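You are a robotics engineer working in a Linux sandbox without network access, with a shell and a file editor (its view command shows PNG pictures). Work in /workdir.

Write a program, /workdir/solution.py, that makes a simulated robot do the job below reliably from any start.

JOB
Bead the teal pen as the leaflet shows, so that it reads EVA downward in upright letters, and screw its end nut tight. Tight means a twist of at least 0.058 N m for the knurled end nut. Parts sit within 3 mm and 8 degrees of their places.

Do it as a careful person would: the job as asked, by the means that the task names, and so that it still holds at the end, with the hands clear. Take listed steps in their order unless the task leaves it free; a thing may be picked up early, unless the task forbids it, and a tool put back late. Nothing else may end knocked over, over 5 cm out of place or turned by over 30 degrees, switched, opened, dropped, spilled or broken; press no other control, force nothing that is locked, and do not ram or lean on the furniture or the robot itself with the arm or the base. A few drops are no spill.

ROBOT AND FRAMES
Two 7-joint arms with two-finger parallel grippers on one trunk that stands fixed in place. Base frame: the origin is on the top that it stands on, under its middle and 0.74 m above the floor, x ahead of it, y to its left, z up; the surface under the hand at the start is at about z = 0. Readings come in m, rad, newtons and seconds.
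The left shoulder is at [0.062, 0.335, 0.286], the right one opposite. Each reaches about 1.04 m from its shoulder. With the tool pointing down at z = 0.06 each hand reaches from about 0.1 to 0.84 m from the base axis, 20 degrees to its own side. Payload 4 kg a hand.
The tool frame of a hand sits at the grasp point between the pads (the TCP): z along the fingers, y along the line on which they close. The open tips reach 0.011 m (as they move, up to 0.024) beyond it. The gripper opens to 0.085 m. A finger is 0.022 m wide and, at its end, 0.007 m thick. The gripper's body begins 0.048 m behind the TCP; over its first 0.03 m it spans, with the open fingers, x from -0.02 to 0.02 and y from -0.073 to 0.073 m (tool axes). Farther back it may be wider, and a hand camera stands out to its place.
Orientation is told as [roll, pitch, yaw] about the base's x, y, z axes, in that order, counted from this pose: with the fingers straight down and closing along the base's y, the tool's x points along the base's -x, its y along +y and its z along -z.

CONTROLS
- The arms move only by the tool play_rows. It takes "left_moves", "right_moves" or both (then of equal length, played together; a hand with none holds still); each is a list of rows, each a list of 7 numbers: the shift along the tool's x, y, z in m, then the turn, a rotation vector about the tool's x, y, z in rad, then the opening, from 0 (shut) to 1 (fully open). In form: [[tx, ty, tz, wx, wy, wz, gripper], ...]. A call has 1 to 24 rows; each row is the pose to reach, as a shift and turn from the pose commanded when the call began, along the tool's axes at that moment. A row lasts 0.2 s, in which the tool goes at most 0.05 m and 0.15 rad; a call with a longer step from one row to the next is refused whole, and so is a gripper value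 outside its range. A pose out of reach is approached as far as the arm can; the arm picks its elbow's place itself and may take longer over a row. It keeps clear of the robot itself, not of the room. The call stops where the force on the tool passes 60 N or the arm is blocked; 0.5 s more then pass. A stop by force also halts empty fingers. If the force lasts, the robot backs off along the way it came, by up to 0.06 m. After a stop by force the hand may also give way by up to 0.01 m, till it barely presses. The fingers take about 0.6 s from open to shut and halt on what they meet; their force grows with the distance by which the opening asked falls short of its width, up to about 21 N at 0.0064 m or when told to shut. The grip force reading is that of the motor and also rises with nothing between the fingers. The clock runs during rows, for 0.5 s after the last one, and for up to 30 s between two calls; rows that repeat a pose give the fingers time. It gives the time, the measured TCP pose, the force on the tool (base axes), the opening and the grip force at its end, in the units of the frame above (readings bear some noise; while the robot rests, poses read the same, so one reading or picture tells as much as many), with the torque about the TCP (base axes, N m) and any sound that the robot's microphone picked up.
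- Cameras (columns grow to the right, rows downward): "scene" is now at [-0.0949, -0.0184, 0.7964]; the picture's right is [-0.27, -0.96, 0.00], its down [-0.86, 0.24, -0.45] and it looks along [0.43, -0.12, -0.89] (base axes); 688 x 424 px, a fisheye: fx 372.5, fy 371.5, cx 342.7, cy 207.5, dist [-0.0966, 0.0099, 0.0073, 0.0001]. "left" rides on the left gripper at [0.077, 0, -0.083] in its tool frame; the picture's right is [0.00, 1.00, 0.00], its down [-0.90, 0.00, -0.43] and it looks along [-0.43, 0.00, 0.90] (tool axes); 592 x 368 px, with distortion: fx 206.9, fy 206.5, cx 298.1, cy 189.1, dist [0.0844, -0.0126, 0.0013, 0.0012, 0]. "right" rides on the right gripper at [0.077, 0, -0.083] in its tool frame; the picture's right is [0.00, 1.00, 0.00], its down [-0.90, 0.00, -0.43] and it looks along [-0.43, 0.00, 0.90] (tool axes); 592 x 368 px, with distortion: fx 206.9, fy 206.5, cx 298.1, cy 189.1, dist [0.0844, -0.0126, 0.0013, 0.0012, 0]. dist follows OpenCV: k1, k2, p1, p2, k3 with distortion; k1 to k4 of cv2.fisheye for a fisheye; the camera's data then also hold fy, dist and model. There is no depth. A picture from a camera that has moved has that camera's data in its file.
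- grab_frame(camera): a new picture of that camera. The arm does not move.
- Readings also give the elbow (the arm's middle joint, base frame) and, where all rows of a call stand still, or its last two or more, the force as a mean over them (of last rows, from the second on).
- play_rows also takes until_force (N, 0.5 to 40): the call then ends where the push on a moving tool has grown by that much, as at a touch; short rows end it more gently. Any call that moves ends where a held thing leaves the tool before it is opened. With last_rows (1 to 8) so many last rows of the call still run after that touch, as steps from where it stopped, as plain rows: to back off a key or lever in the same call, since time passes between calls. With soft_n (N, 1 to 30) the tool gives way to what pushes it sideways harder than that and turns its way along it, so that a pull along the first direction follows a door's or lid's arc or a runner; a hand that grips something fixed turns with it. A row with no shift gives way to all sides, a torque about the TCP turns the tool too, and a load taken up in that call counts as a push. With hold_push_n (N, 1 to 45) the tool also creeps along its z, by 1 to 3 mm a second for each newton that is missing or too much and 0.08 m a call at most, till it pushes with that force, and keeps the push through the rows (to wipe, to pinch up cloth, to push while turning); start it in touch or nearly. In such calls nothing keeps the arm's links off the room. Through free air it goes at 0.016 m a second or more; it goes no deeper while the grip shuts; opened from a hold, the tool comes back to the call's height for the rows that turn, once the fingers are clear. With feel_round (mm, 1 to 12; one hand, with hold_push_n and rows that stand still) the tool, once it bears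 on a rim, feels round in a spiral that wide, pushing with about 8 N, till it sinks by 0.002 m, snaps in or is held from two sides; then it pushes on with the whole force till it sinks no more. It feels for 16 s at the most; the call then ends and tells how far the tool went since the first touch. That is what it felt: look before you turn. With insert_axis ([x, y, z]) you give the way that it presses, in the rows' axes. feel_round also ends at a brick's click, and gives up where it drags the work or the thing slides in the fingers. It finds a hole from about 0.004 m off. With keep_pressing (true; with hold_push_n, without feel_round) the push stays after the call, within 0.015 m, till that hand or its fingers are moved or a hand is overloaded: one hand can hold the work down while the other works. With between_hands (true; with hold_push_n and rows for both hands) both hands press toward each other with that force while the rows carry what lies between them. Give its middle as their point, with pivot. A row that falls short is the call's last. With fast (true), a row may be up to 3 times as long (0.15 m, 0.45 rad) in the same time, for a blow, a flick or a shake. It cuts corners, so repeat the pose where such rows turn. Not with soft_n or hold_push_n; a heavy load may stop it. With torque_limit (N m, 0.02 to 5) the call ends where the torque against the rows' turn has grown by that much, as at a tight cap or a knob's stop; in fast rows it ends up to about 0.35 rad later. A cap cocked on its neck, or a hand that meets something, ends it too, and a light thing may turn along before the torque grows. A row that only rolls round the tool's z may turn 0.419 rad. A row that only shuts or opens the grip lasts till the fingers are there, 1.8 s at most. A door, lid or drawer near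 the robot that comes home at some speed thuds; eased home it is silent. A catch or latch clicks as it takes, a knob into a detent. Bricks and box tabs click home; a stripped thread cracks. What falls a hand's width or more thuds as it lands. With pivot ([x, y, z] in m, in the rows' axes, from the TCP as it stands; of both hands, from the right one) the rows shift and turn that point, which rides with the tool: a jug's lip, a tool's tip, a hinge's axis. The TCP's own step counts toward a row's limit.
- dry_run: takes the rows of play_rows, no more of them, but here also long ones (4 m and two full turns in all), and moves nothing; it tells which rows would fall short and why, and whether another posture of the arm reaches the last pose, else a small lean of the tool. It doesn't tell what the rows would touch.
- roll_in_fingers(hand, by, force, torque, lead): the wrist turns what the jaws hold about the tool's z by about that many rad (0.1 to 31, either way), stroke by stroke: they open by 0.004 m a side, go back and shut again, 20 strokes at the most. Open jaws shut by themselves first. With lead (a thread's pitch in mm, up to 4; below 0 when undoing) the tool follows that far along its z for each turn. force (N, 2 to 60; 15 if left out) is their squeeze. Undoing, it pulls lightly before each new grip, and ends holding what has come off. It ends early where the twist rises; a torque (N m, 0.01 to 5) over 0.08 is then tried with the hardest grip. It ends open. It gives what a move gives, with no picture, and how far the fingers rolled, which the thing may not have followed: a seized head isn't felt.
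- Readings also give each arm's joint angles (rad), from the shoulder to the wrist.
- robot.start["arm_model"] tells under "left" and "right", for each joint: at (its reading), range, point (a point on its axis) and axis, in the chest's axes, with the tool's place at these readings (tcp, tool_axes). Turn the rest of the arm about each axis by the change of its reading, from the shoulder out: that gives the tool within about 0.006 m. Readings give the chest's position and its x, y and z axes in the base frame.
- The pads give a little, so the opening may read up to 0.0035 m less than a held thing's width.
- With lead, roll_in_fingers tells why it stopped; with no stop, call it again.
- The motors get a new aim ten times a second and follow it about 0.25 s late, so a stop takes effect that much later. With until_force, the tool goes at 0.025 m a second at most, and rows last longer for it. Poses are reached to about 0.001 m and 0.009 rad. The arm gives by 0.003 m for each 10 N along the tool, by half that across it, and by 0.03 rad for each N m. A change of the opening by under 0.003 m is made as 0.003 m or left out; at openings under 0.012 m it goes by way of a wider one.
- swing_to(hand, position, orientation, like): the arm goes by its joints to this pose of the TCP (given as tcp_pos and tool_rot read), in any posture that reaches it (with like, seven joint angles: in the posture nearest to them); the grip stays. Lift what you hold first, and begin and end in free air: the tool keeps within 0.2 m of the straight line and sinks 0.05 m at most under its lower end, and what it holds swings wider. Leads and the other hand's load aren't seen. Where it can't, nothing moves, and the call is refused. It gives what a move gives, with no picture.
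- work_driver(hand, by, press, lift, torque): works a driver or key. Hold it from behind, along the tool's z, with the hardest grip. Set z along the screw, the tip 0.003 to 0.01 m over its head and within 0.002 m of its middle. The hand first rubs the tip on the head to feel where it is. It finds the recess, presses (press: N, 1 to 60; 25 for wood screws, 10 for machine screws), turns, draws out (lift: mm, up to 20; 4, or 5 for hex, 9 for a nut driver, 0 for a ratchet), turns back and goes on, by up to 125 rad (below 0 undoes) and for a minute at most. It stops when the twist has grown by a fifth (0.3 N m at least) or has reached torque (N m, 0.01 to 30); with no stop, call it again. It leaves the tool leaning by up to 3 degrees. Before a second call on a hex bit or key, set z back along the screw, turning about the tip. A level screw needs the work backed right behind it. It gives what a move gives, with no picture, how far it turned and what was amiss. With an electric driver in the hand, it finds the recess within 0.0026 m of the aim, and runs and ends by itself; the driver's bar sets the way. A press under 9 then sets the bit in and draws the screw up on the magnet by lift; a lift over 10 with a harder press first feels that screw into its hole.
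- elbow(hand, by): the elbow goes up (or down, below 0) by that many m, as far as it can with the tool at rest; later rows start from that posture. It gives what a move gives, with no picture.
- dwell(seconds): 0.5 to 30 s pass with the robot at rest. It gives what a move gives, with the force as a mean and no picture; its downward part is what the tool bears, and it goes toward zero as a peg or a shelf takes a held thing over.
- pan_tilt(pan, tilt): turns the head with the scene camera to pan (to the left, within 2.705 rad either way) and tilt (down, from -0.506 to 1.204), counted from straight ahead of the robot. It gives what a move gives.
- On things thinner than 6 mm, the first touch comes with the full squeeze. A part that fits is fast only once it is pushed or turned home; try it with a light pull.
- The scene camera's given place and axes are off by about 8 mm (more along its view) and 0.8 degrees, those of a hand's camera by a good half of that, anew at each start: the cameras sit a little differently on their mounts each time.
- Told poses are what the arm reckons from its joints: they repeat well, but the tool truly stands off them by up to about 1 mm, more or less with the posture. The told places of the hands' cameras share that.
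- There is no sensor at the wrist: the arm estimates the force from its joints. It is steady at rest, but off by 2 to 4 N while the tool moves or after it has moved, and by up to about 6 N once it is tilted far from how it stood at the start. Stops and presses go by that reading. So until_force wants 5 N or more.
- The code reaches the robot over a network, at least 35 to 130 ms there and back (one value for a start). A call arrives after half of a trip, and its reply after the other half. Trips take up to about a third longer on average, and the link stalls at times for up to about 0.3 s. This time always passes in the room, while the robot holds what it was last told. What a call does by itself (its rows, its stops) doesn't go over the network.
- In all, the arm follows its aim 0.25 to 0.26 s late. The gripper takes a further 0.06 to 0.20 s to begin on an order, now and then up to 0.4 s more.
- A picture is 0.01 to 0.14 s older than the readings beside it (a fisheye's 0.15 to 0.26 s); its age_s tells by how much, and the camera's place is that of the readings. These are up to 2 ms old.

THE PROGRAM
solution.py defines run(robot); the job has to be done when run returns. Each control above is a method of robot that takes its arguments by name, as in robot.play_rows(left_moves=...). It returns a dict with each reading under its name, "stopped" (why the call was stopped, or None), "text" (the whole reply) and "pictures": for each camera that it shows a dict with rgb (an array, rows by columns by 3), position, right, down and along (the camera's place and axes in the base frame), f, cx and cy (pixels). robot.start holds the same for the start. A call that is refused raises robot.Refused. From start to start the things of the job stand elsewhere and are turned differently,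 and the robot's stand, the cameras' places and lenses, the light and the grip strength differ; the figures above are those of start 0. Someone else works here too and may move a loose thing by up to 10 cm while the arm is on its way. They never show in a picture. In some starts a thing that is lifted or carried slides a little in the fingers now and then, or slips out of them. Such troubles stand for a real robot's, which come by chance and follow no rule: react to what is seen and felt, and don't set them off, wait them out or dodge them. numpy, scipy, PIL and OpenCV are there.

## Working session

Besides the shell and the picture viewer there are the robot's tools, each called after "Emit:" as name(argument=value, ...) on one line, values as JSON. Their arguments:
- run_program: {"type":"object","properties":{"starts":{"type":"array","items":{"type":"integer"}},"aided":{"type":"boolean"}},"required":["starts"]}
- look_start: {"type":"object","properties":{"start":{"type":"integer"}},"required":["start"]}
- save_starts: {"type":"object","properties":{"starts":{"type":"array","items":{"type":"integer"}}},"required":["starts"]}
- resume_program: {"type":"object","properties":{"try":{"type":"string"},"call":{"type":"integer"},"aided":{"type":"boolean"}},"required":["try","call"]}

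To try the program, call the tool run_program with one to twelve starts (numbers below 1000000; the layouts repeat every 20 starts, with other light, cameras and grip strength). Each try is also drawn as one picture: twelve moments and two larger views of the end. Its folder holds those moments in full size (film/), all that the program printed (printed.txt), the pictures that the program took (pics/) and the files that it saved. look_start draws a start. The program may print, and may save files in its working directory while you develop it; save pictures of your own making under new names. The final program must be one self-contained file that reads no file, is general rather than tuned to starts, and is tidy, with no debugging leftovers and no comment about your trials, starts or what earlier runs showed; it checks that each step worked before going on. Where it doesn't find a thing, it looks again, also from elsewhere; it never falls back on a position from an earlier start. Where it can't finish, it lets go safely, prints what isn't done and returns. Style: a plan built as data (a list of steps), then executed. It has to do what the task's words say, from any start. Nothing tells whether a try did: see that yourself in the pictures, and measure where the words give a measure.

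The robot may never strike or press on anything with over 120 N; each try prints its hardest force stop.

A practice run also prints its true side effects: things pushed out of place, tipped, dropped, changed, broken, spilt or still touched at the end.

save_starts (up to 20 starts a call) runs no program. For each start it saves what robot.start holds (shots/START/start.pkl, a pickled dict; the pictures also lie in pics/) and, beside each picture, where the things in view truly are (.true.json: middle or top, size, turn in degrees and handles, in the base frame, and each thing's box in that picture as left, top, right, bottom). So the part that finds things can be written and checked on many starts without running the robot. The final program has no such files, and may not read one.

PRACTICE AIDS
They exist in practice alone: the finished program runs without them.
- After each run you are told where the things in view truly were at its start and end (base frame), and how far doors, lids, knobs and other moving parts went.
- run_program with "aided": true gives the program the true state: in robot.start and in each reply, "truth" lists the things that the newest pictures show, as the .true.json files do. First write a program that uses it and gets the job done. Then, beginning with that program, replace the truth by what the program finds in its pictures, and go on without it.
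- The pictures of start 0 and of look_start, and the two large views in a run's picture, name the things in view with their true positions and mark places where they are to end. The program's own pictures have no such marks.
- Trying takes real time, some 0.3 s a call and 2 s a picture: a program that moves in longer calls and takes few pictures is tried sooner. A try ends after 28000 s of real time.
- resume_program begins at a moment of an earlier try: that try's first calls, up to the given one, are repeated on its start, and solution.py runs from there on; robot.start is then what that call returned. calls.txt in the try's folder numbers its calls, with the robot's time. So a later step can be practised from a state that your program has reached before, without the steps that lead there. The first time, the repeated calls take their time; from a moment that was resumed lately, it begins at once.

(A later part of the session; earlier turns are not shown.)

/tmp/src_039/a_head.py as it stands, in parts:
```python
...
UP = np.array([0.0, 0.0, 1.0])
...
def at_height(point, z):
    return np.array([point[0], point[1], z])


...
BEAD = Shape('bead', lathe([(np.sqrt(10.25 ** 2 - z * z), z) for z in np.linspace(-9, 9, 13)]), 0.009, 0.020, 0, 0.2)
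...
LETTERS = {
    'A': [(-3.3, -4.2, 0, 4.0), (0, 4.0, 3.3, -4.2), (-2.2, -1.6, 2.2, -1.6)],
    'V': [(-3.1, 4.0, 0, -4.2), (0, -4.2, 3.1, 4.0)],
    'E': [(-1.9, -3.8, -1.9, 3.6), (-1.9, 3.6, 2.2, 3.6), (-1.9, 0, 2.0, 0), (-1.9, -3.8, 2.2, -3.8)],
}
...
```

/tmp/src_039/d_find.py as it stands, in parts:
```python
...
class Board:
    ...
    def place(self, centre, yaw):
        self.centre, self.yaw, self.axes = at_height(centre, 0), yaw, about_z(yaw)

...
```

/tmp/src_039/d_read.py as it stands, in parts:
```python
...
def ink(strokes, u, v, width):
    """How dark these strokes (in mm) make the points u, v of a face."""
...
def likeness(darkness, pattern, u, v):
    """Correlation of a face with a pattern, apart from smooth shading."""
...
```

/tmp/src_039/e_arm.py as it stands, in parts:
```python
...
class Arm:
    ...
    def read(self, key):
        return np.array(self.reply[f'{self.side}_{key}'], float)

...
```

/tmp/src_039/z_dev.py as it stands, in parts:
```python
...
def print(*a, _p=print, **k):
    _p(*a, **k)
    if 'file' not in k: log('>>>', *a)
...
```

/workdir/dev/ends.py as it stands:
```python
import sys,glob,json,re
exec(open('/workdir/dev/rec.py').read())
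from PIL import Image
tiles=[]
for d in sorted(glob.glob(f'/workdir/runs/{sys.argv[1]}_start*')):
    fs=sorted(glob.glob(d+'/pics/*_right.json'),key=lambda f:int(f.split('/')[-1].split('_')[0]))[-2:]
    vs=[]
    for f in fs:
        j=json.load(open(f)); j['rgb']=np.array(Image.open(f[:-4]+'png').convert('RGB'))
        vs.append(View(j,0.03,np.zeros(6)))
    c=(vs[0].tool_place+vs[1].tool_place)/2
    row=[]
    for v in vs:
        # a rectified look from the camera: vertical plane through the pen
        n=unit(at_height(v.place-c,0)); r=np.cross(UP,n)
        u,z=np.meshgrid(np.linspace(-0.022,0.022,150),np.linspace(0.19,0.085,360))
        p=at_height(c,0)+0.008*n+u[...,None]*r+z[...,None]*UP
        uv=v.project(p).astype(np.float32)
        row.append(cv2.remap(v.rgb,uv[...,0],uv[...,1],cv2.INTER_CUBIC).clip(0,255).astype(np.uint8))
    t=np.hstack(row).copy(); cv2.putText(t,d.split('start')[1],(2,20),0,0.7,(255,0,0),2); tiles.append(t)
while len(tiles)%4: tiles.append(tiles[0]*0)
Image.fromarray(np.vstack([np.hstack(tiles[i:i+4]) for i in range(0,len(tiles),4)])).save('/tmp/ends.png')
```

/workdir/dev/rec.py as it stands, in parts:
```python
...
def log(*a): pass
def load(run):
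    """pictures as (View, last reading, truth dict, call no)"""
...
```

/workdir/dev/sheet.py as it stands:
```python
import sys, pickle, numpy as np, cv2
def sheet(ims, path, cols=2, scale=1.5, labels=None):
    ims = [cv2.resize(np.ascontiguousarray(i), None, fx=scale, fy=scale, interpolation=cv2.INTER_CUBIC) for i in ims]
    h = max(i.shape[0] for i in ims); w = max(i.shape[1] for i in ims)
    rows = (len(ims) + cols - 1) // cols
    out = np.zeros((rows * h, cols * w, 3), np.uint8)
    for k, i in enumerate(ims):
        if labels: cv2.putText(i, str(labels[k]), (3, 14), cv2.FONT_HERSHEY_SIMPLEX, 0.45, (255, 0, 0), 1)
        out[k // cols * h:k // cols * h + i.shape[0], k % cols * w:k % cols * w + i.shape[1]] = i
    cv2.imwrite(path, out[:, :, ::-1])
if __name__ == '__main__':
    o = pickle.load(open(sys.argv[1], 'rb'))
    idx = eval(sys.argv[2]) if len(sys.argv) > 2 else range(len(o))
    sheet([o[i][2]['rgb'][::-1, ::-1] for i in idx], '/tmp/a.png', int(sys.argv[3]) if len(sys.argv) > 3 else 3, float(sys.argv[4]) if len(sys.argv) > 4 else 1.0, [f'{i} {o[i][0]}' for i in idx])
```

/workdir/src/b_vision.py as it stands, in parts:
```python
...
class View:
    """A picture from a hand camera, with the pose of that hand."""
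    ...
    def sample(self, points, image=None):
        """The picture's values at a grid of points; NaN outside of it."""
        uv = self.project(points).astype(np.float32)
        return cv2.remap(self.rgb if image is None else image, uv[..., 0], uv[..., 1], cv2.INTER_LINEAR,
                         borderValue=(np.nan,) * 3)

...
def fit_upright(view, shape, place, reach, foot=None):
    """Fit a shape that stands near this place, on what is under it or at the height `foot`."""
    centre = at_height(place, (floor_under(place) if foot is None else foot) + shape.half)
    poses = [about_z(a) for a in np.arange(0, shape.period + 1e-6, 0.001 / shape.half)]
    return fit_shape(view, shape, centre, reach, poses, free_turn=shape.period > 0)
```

Emit:
run_program(starts=[185,186,187,189,190,191,192,193,194,195,196,202], aided=false)

```text
start 185: the program ran to its end; ended at 495 s after 214 calls; force stops 0; side effects: none; picture: runs/039_start185/film.png
truly, at the start (base frame, m): yellow letter cube middle [0.414, -0.075, 0.02], turned -20.0 degrees; pink letter cube middle [0.416, 0.126, 0.02], turned -28.0 degrees; white letter cube middle [0.476, -0.173, 0.02], turned -113.0 degrees; purple focal bead middle [0.301, -0.036, 0.021], turned -129.0 degrees; knurled end nut middle [0.25, 0.143, 0.02], turned -52.0 degrees; green letter cube middle [0.405, 0.06, 0.02], turned -82.0 degrees; teal pen middle [0.365, -0.07, 0.094], turned -90.0 degrees; leaflet middle [0.624, -0.017, 0.133], turned -90.0 degrees; blue letter cube middle [0.415, -0.28, 0.02], turned -104.0 degrees; grey project board middle [0.365, -0.07, 0.027], turned -90.0 degrees
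truly, at the end (base frame, m): yellow letter cube middle [0.365, -0.072, 0.108], turned 178.0 degrees; pink letter cube middle [0.365, -0.072, 0.124], turned -3.0 degrees; white letter cube middle [0.365, -0.073, 0.14], turned -93.0 degrees; purple focal bead middle [0.365, -0.073, 0.157], turned -70.0 degrees; knurled end nut middle [0.366, -0.074, 0.173], turned -35.0 degrees; teal pen middle [0.366, -0.071, 0.094], turned -92.0 degrees; grey project board middle [0.365, -0.07, 0.027], turned -90.0 degrees; green letter cube middle [0.405, 0.06, 0.02], turned -82.0 degrees; leaflet middle [0.624, -0.017, 0.133], turned -90.0 degrees; blue letter cube middle [0.415, -0.28, 0.02], turned -104.0 degrees
thread the A: the yellow A cube is no longer where it was seen
thread the A: the right arm was stopped: the held thing left the tool
Done.

start 186: the program ran to its end; ended at 459 s after 204 calls; force stops 0; side effects: none; picture: runs/039_start186/film.png
truly, at the start (base frame, m): yellow letter cube middle [0.391, -0.2, 0.02], turned 180.0 degrees; pink letter cube middle [0.382, 0.111, 0.02], turned 98.0 degrees; white letter cube middle [0.334, -0.113, 0.02], turned -5.0 degrees; purple focal bead middle [0.24, -0.143, 0.021], turned 156.0 degrees; knurled end nut middle [0.208, 0.082, 0.02], turned -25.0 degrees; leaflet middle [0.573, -0.07, 0.133], turned -90.0 degrees; teal pen middle [0.315, -0.07, 0.094], turned -90.0 degrees; blue letter cube middle [0.365, -0.28, 0.02], turned -104.0 degrees; green letter cube middle [0.355, 0.06, 0.02], turned -82.0 degrees; grey project board middle [0.315, -0.07, 0.027], turned -90.0 degrees
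truly, at the end (base frame, m): yellow letter cube middle [0.315, -0.071, 0.108], turned 180.0 degrees; pink letter cube middle [0.315, -0.071, 0.124], turned 179.0 degrees; purple focal bead middle [0.315, -0.072, 0.157], turned -174.0 degrees; knurled end nut middle [0.314, -0.072, 0.173], turned 0.0 degrees; leaflet middle [0.573, -0.07, 0.133], turned -90.0 degrees; grey project board middle [0.315, -0.07, 0.027], turned -90.0 degrees; green letter cube middle [0.355, 0.06, 0.02], turned -82.0 degrees; blue letter cube middle [0.365, -0.28, 0.02], turned -104.0 degrees
Done.

start 187: the program ran to its end; ended at 483 s after 224 calls; force stops 0; side effects: none; picture: runs/039_start187/film.png
truly, at the start (base frame, m): yellow letter cube middle [0.465, -0.143, 0.02], turned 70.0 degrees; pink letter cube middle [0.355, 0.081, 0.02], turned -164.0 degrees; white letter cube middle [0.406, -0.184, 0.02], turned -26.0 degrees; knurled end nut middle [0.289, -0.25, 0.02], turned 14.0 degrees; blue letter cube middle [0.415, -0.28, 0.02], turned -104.0 degrees; leaflet middle [0.623, -0.07, 0.133], turned -90.0 degrees; teal pen middle [0.365, -0.07, 0.094], turned -90.0 degrees; green letter cube middle [0.405, 0.06, 0.02], turned -82.0 degrees; grey project board middle [0.365, -0.07, 0.027], turned -90.0 degrees
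truly, at the end (base frame, m): yellow letter cube middle [0.365, -0.072, 0.108], turned 88.0 degrees; pink letter cube middle [0.365, -0.073, 0.124], turned -92.0 degrees; white letter cube middle [0.365, -0.073, 0.14], turned -2.0 degrees; purple focal bead middle [0.365, -0.074, 0.157], turned 156.0 degrees; knurled end nut middle [0.364, -0.074, 0.173], turned 27.0 degrees; teal pen middle [0.365, -0.071, 0.094], turned -91.0 degrees; grey project board middle [0.365, -0.07, 0.027], turned -90.0 degrees; green letter cube middle [0.405, 0.06, 0.02], turned -82.0 degrees; leaflet middle [0.623, -0.07, 0.133], turned -90.0 degrees; blue letter cube middle [0.415, -0.28, 0.02], turned -104.0 degrees
thread the focal bead: the purple bead is no longer where it was seen
Done.

start 189: the program ran to its end; ended at 458 s after 184 calls; force stops 0; side effects: none; picture: runs/039_start189/film.png
truly, at the start (base frame, m): yellow letter cube middle [0.374, -0.223, 0.02], turned -134.0 degrees; pink letter cube middle [0.387, 0.042, 0.02], turned -77.0 degrees; white letter cube middle [0.474, -0.042, 0.02], turned -30.0 degrees; purple focal bead middle [0.285, 0.125, 0.021], turned -103.0 degrees; knurled end nut middle [0.232, -0.064, 0.02], turned -83.0 degrees; blue letter cube middle [0.415, -0.23, 0.02], turned -104.0 degrees; teal pen middle [0.365, -0.02, 0.094], turned -90.0 degrees; green letter cube middle [0.405, 0.11, 0.02], turned -82.0 degrees; grey project board middle [0.365, -0.02, 0.027], turned -90.0 degrees; leaflet middle [0.632, 0.067, 0.133], turned -90.0 degrees
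truly, at the end (base frame, m): yellow letter cube middle [0.366, -0.023, 0.108], turned -89.0 degrees; pink letter cube middle [0.366, -0.023, 0.124], turned 0.0 degrees; white letter cube middle [0.366, -0.024, 0.14], turned 90.0 degrees; purple focal bead middle [0.366, -0.024, 0.157], turned -69.0 degrees; knurled end nut middle [0.366, -0.024, 0.173], turned -58.0 degrees; teal pen middle [0.366, -0.022, 0.094], turned -88.0 degrees; grey project board middle [0.365, -0.02, 0.027], turned -90.0 degrees; blue letter cube middle [0.415, -0.23, 0.02], turned -104.0 degrees; green letter cube middle [0.405, 0.11, 0.02], turned -82.0 degrees; leaflet middle [0.632, 0.067, 0.133], turned -90.0 degrees
Done.

start 190: the program ran to its end; ended at 435 s after 181 calls; force stops 0; side effects: none; picture: runs/039_start190/film.png
truly, at the start (base frame, m): yellow letter cube middle [0.405, -0.14, 0.02], turned 170.0 degrees; pink letter cube middle [0.414, 0.047, 0.02], turned -52.0 degrees; white letter cube middle [0.286, -0.193, 0.02], turned -16.0 degrees; purple focal bead middle [0.233, 0.082, 0.021], turned -36.0 degrees; knurled end nut middle [0.234, 0.231, 0.02], turned -14.0 degrees; green letter cube middle [0.355, 0.16, 0.02], turned -82.0 degrees; teal pen middle [0.315, 0.03, 0.094], turned -90.0 degrees; leaflet middle [0.579, 0.028, 0.133], turned -91.0 degrees; blue letter cube middle [0.365, -0.18, 0.02], turned -104.0 degrees; grey project board middle [0.315, 0.03, 0.027], turned -90.0 degrees
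truly, at the end (base frame, m): yellow letter cube middle [0.315, 0.029, 0.108], turned -176.0 degrees; pink letter cube middle [0.315, 0.029, 0.124], turned 3.0 degrees; white letter cube middle [0.315, 0.028, 0.14], turned 3.0 degrees; purple focal bead middle [0.315, 0.028, 0.157], turned -6.0 degrees; knurled end nut middle [0.315, 0.028, 0.173], turned 6.0 degrees; teal pen middle [0.315, 0.029, 0.094], turned -87.0 degrees; blue letter cube middle [0.365, -0.18, 0.02], turned -104.0 degrees; leaflet middle [0.579, 0.028, 0.133], turned -91.0 degrees; grey project board middle [0.315, 0.03, 0.027], turned -90.0 degrees; green letter cube middle [0.355, 0.16, 0.02], turned -82.0 degrees; second window handle middle [0.728, 0.507, 0.637], turned to 0.0 degrees (shut 0.0, open 90.0)
truly, parts that move: second window handle turns from 0 (shut) to 90 (open) degrees: 0 at the start, 0 to 0 on the way, 0 at the end
Done.

start 191: the program ran to its end; ended at 504 s after 238 calls; force stops 0; side effects: none; picture: runs/039_start191/film.png
truly, at the start (base frame, m): yellow letter cube middle [0.456, -0.037, 0.02], turned 106.0 degrees; pink letter cube middle [0.338, -0.071, 0.02], turned -157.0 degrees; white letter cube middle [0.46, 0.087, 0.02], turned 51.0 degrees; purple focal bead middle [0.306, 0.092, 0.021], turned 70.0 degrees; knurled end nut middle [0.243, -0.142, 0.02], turned -128.0 degrees; teal pen middle [0.365, 0.03, 0.094], turned -90.0 degrees; blue letter cube middle [0.415, -0.18, 0.02], turned -104.0 degrees; green letter cube middle [0.405, 0.16, 0.02], turned -82.0 degrees; leaflet middle [0.626, 0.042, 0.133], turned -91.0 degrees; grey project board middle [0.365, 0.03, 0.027], turned -90.0 degrees
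truly, at the end (base frame, m): yellow letter cube middle [0.366, 0.028, 0.108], turned -176.0 degrees; pink letter cube middle [0.366, 0.028, 0.124], turned -86.0 degrees; white letter cube middle [0.366, 0.027, 0.14], turned 94.0 degrees; purple focal bead middle [0.366, 0.027, 0.157], turned 101.0 degrees; knurled end nut middle [0.367, 0.027, 0.173], turned -112.0 degrees; teal pen middle [0.366, 0.029, 0.094], turned -89.0 degrees; blue letter cube middle [0.415, -0.18, 0.02], turned -104.0 degrees; grey project board middle [0.365, 0.03, 0.027], turned -90.0 degrees; leaflet middle [0.626, 0.042, 0.133], turned -91.0 degrees; green letter cube middle [0.405, 0.16, 0.02], turned -82.0 degrees
thread the E: the right arm was stopped: the held thing left the tool
Done.

start 192: the program ran to its end; ended at 508 s after 229 calls; force stops 0; side effects: none; picture: runs/039_start192/film.png
truly, at the start (base frame, m): yellow letter cube middle [0.429, 0.058, 0.02], turned 84.0 degrees; pink letter cube middle [0.396, 0.128, 0.02], turned 68.0 degrees; white letter cube middle [0.364, 0.086, 0.02], turned -13.0 degrees; purple focal bead middle [0.266, 0.107, 0.021], turned 84.0 degrees; knurled end nut middle [0.293, -0.253, 0.02], turned 86.0 degrees; blue letter cube middle [0.415, -0.18, 0.02], turned -104.0 degrees; teal pen middle [0.365, 0.03, 0.094], turned -90.0 degrees; leaflet middle [0.629, 0.049, 0.133], turned -92.0 degrees; grey project board middle [0.365, 0.03, 0.027], turned -90.0 degrees; green letter cube middle [0.405, 0.16, 0.02], turned -82.0 degrees
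truly, at the end (base frame, m): yellow letter cube middle [0.366, 0.029, 0.108], turned -89.0 degrees; pink letter cube middle [0.366, 0.028, 0.124], turned -179.0 degrees; white letter cube middle [0.366, 0.028, 0.14], turned 1.0 degrees; purple focal bead middle [0.366, 0.027, 0.157], turned 115.0 degrees; knurled end nut middle [0.365, 0.027, 0.173], turned 110.0 degrees; teal pen middle [0.365, 0.029, 0.094], turned -88.0 degrees; blue letter cube middle [0.415, -0.18, 0.02], turned -104.0 degrees; grey project board middle [0.365, 0.03, 0.027], turned -90.0 degrees; leaflet middle [0.629, 0.049, 0.133], turned -92.0 degrees; green letter cube middle [0.405, 0.16, 0.02], turned -82.0 degrees
start the end nut: the end nut is no longer where it was seen
Done.

start 193: the program ran to its end; ended at 518 s after 241 calls; force stops 0; side effects: none; picture: runs/039_start193/film.png
truly, at the start (base frame, m): yellow letter cube middle [0.445, -0.176, 0.02], turned 149.0 degrees; pink letter cube middle [0.345, -0.115, 0.02], turned 26.0 degrees; white letter cube middle [0.345, -0.004, 0.02], turned 98.0 degrees; purple focal bead middle [0.295, 0.079, 0.021], turned 139.0 degrees; knurled end nut middle [0.281, 0.132, 0.02], turned -70.0 degrees; blue letter cube middle [0.415, -0.28, 0.02], turned -104.0 degrees; leaflet middle [0.628, -0.122, 0.133], turned -91.0 degrees; green letter cube middle [0.405, 0.06, 0.02], turned -82.0 degrees; teal pen middle [0.365, -0.07, 0.094], turned -90.0 degrees; grey project board middle [0.365, -0.07, 0.027], turned -90.0 degrees
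truly, at the end (base frame, m): yellow letter cube middle [0.366, -0.071, 0.108], turned -179.0 degrees; pink letter cube middle [0.366, -0.072, 0.124], turned -89.0 degrees; white letter cube middle [0.367, -0.072, 0.14], turned 180.0 degrees; purple focal bead middle [0.367, -0.072, 0.157], turned 151.0 degrees; knurled end nut middle [0.368, -0.072, 0.173], turned -47.0 degrees; teal pen middle [0.366, -0.071, 0.094], turned -87.0 degrees; grey project board middle [0.365, -0.07, 0.027], turned -90.0 degrees; green letter cube middle [0.405, 0.06, 0.02], turned -82.0 degrees; leaflet middle [0.628, -0.122, 0.133], turned -91.0 degrees; blue letter cube middle [0.415, -0.28, 0.02], turned -104.0 degrees
thread the V: the right arm was stopped: the held thing left the tool
thread the focal bead: the purple bead is no longer where it was seen
Done.

start 194: the program ran to its end; ended at 504 s after 212 calls; force stops 0; side effects: none; picture: runs/039_start194/film.png
truly, at the start (base frame, m): yellow letter cube middle [0.384, -0.08, 0.02], turned -114.0 degrees; pink letter cube middle [0.349, 0.135, 0.02], turned -152.0 degrees; white letter cube middle [0.419, 0.052, 0.02], turned 3.0 degrees; purple focal bead middle [0.242, -0.159, 0.021], turned -18.0 degrees; knurled end nut middle [0.302, -0.083, 0.02], turned -117.0 degrees; teal pen middle [0.365, -0.02, 0.094], turned -90.0 degrees; blue letter cube middle [0.415, -0.23, 0.02], turned -104.0 degrees; green letter cube middle [0.405, 0.11, 0.02], turned -82.0 degrees; grey project board middle [0.365, -0.02, 0.027], turned -90.0 degrees; leaflet middle [0.623, -0.02, 0.133], turned -90.0 degrees
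truly, at the end (base frame, m): yellow letter cube middle [0.364, -0.022, 0.108], turned -90.0 degrees; pink letter cube middle [0.364, -0.022, 0.124], turned -90.0 degrees; white letter cube middle [0.364, -0.022, 0.14], turned -1.0 degrees; purple focal bead middle [0.365, -0.023, 0.157], turned 12.0 degrees; knurled end nut middle [0.365, -0.023, 0.173], turned -110.0 degrees; teal pen middle [0.365, -0.021, 0.094], turned -88.0 degrees; grey project board middle [0.365, -0.02, 0.027], turned -90.0 degrees; blue letter cube middle [0.415, -0.23, 0.02], turned -104.0 degrees; leaflet middle [0.623, -0.02, 0.133], turned -90.0 degrees; green letter cube middle [0.405, 0.11, 0.02], turned -82.0 degrees
thread the V: the pink V cube is no longer where it was seen
Done.

start 195: the program ran to its end; ended at 540 s after 262 calls; force stops 0; side effects: none; picture: runs/039_start195/film.png
truly, at the start (base frame, m): yellow letter cube middle [0.358, 0.137, 0.02], turned 150.0 degrees; pink letter cube middle [0.343, -0.001, 0.02], turned -128.0 degrees; white letter cube middle [0.438, 0.155, 0.02], turned 48.0 degrees; purple focal bead middle [0.295, 0.218, 0.021], turned -79.0 degrees; knurled end nut middle [0.288, -0.145, 0.02], turned -140.0 degrees; blue letter cube middle [0.415, -0.13, 0.02], turned -104.0 degrees; teal pen middle [0.365, 0.08, 0.094], turned -90.0 degrees; green letter cube middle [0.405, 0.21, 0.02], turned -82.0 degrees; leaflet middle [0.627, 0.077, 0.133], turned -89.0 degrees; grey project board middle [0.365, 0.08, 0.027], turned -90.0 degrees
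truly, at the end (base frame, m): yellow letter cube middle [0.364, 0.078, 0.108], turned -178.0 degrees; pink letter cube middle [0.364, 0.078, 0.124], turned -88.0 degrees; white letter cube middle [0.364, 0.078, 0.14], turned 92.0 degrees; purple focal bead middle [0.364, 0.077, 0.157], turned -72.0 degrees; knurled end nut middle [0.365, 0.077, 0.173], turned -119.0 degrees; teal pen middle [0.365, 0.079, 0.094], turned -88.0 degrees; blue letter cube middle [0.415, -0.13, 0.02], turned -104.0 degrees; grey project board middle [0.365, 0.08, 0.027], turned -90.0 degrees; leaflet middle [0.627, 0.077, 0.133], turned -89.0 degrees
thread the E: the white E cube slid in the fingers
Done.

start 196: the program ran to its end; ended at 513 s after 252 calls; force stops 0; side effects: none; picture: runs/039_start196/film.png
truly, at the start (base frame, m): yellow letter cube middle [0.394, 0.123, 0.02], turned -136.0 degrees; pink letter cube middle [0.391, 0.157, 0.02], turned 159.0 degrees; white letter cube middle [0.358, -0.058, 0.02], turned 175.0 degrees; leaflet middle [0.582, -0.033, 0.133], turned -90.0 degrees; teal pen middle [0.315, -0.02, 0.094], turned -90.0 degrees; blue letter cube middle [0.365, -0.23, 0.02], turned -104.0 degrees; green letter cube middle [0.355, 0.11, 0.02], turned -82.0 degrees; grey project board middle [0.315, -0.02, 0.027], turned -90.0 degrees; second window handle middle [0.729, 0.456, 0.637], turned to 0.0 degrees (shut 0.0, open 90.0)
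truly, at the end (base frame, m): yellow letter cube middle [0.314, -0.022, 0.108], turned -86.0 degrees; pink letter cube middle [0.313, -0.022, 0.124], turned -176.0 degrees; white letter cube middle [0.313, -0.022, 0.14], turned -177.0 degrees; purple focal bead middle [0.313, -0.023, 0.157], turned -39.0 degrees; knurled end nut middle [0.313, -0.023, 0.173], turned 140.0 degrees; teal pen middle [0.314, -0.021, 0.094], turned -86.0 degrees; leaflet middle [0.582, -0.033, 0.133], turned -90.0 degrees; blue letter cube middle [0.365, -0.23, 0.02], turned -104.0 degrees; grey project board middle [0.315, -0.02, 0.027], turned -90.0 degrees; green letter cube middle [0.355, 0.11, 0.02], turned -82.0 degrees
truly, parts that move: second window handle turns from 0 (shut) to 90 (open) degrees: 0 at the start, 0 to 0 on the way, 0 at the end
thread the A: the yellow A cube is no longer where it was seen
Done.

start 202: the program ran to its end; ended at 564 s after 259 calls; force stops 0; side effects: none; picture: runs/039_start202/film.png
truly, at the start (base frame, m): yellow letter cube middle [0.412, 0.056, 0.02], turned 175.0 degrees; pink letter cube middle [0.321, 0.081, 0.02], turned 123.0 degrees; white letter cube middle [0.446, -0.127, 0.02], turned -96.0 degrees; purple focal bead middle [0.291, 0.213, 0.021], turned 58.0 degrees; knurled end nut middle [0.23, -0.038, 0.02], turned -41.0 degrees; blue letter cube middle [0.415, -0.13, 0.02], turned -104.0 degrees; teal pen middle [0.365, 0.08, 0.094], turned -90.0 degrees; green letter cube middle [0.405, 0.21, 0.02], turned -82.0 degrees; grey project board middle [0.365, 0.08, 0.027], turned -90.0 degrees; leaflet middle [0.633, 0.098, 0.133], turned -90.0 degrees
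truly, at the end (base frame, m): yellow letter cube middle [0.366, 0.078, 0.108], turned -177.0 degrees; pink letter cube middle [0.366, 0.078, 0.124], turned 93.0 degrees; white letter cube middle [0.366, 0.077, 0.14], turned -87.0 degrees; purple focal bead middle [0.366, 0.077, 0.157], turned 69.0 degrees; knurled end nut middle [0.367, 0.076, 0.173], turned -20.0 degrees; teal pen middle [0.366, 0.079, 0.094], turned -88.0 degrees; blue letter cube middle [0.415, -0.13, 0.02], turned -104.0 degrees; grey project board middle [0.365, 0.08, 0.027], turned -90.0 degrees; leaflet middle [0.633, 0.098, 0.133], turned -90.0 degrees
thread the A: the right arm was stopped: the held thing left the tool
Done.
```

```bash
cd /workdir && python3 dev/ends.py 039
```

```text
(no output)
```

View /tmp/ends.png

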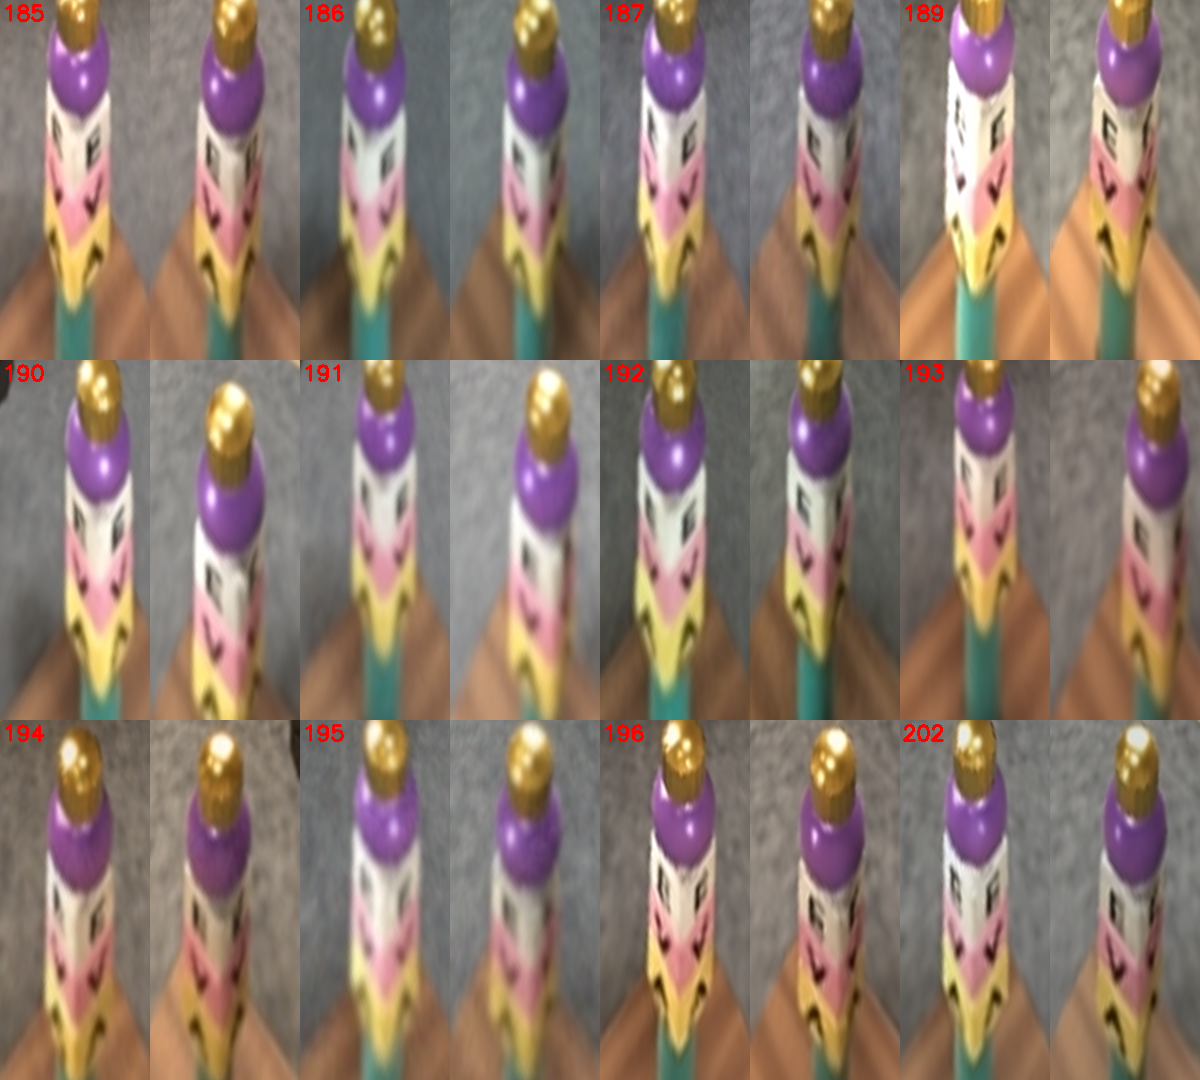

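```bash
cd /workdir && cat > dev/faces.py <<'E'
"""For each try: correlation of each cube's faces with its letter, upright against upside down."""
import sys,glob,json,re
exec(open('/workdir/dev/rec.py').read())
from PIL import Image
tiles=[]
for d in sorted(glob.glob(f'/workdir/runs/{sys.argv[1]}_start*')):
    fs=sorted(glob.glob(d+'/pics/*_right.json'),key=lambda f:int(f.split('/')[-1].split('_')[0]))[-2:]
    vs=[]
    for f in fs:
        j=json.load(open(f)); j['rgb']=np.array(Image.open(f[:-4]+'png').convert('RGB'))
        vs.append(View(j,0.03,np.zeros(6)))
    c=(vs[0].tool_place+vs[1].tool_place)/2
    u,v=np.meshgrid(np.linspace(-0.0055,0.0055,23),np.linspace(0.0055,-0.0055,23))
    res={k:[0,0] for k in 'AVE'}; row=[]
    for view in vs:
        bead=fit_upright(view,BEAD,c,0.01,0.148).centre
        dark=-np.log(view.rgb.max(2)+10).astype(np.float32)
        for n in (np.array([-1.,0,0]),np.array([0,np.sign(view.place[1]-c[1]),0])):
            r=np.cross(UP,n); col=[]
            # one shift for the three letters of a side, taken from the A and V read either way up
            def face(z,du,dv): return at_height(bead,z+dv)+0.008*n+(u[...,None]+du)*r+v[...,None]*UP
            for k,z in (('E',0.14),('V',0.124),('A',0.108)):
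                best=[(-1,None),(-1,None)]
                pats=[ink(LETTERS[k],s*u,s*v,1.1) for s in (1,-1)]
                for du in np.arange(-0.002,0.0021,0.0005):
                    for dv in np.arange(-0.003,0.0031,0.001):
                        s=view.sample(face(z,du,dv),dark)
                        for i in (0,1):
                            l=likeness(s,pats[i],u,v)
                            if l>best[i][0]: best[i]=(l,(du,dv))
                for i in (0,1): res[k][i]+=best[i][0]/4
                du,dv=max(best)[1]
                col.append(cv2.resize(np.nan_to_num(view.sample(face(z,du,dv))).clip(0,255).astype(np.uint8),(69,69),interpolation=cv2.INTER_CUBIC))
            row.append(np.vstack(col))
    print(d[-3:],' '.join(f'{k} up {a:.2f} down {b:.2f}{"" if a>b else " !!"};' for k,(a,b) in res.items()))
    t=np.pad(np.hstack(row),((22,0),(0,10),(0,0))); cv2.putText(t,d.split('start')[1],(2,18),0,0.6,(255,255,255),2); tiles.append(t)
while len(tiles)%4: tiles.append(tiles[0]*0)
Image.fromarray(np.vstack([np.hstack(tiles[i:i+4]) for i in range(0,len(tiles),4)])).save('/tmp/faces.png')
E
python3 dev/faces.py 038; python3 dev/faces.py 039
```

```text
174 A up 0.80 down 0.51; V up 0.84 down 0.58; E up 0.76 down 0.59;
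175 A up 0.84 down 0.48; V up 0.85 down 0.58; E up 0.78 down 0.57;
176 A up 0.73 down 0.45; V up 0.78 down 0.54; E up 0.68 down 0.56;
177 A up 0.65 down 0.39; V up 0.66 down 0.54; E up 0.65 down 0.52;
178 A up 0.51 down 0.43; V up 0.61 down 0.50; E up 0.50 down 0.41;
179 A up 0.80 down 0.48; V up 0.82 down 0.57; E up 0.75 down 0.60;
180 A up 0.73 down 0.44; V up 0.74 down 0.61; E up 0.71 down 0.63;
181 A up 0.78 down 0.46; V up 0.82 down 0.56; E up 0.75 down 0.56;
182 A up 0.58 down 0.51; V up 0.67 down 0.54; E up 0.52 down 0.46;
183 A up 0.82 down 0.48; V up 0.81 down 0.60; E up 0.73 down 0.60;
184 A up 0.69 down 0.38; V up 0.63 down 0.54; E up 0.64 down 0.55;
188 A up 0.76 down 0.46; V up 0.79 down 0.57; E up 0.73 down 0.54;
185 A up 0.73 down 0.48; V up 0.83 down 0.52; E up 0.78 down 0.63;
186 A up 0.74 down 0.45; V up 0.77 down 0.55; E up 0.71 down 0.59;
187 A up 0.60 down 0.58; V up 0.69 down 0.52; E up 0.55 down 0.50;
189 A up 0.55 down 0.36; V up 0.60 down 0.37; E up 0.72 down 0.53;
190 A up 0.80 down 0.47; V up 0.80 down 0.58; E up 0.75 down 0.63;
191 A up 0.75 down 0.52; V up 0.74 down 0.61; E up 0.71 down 0.64;
192 A up 0.59 down 0.60 !!; V up 0.66 down 0.59; E up 0.54 down 0.49;
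193 A up 0.78 down 0.51; V up 0.79 down 0.59; E up 0.75 down 0.63;
194 A up 0.77 down 0.49; V up 0.81 down 0.58; E up 0.72 down 0.58;
195 A up 0.73 down 0.46; V up 0.75 down 0.57; E up 0.72 down 0.64;
196 A up 0.74 down 0.37; V up 0.80 down 0.55; E up 0.72 down 0.59;
202 A up 0.75 down 0.48; V up 0.79 down 0.56; E up 0.75 down 0.60;
```

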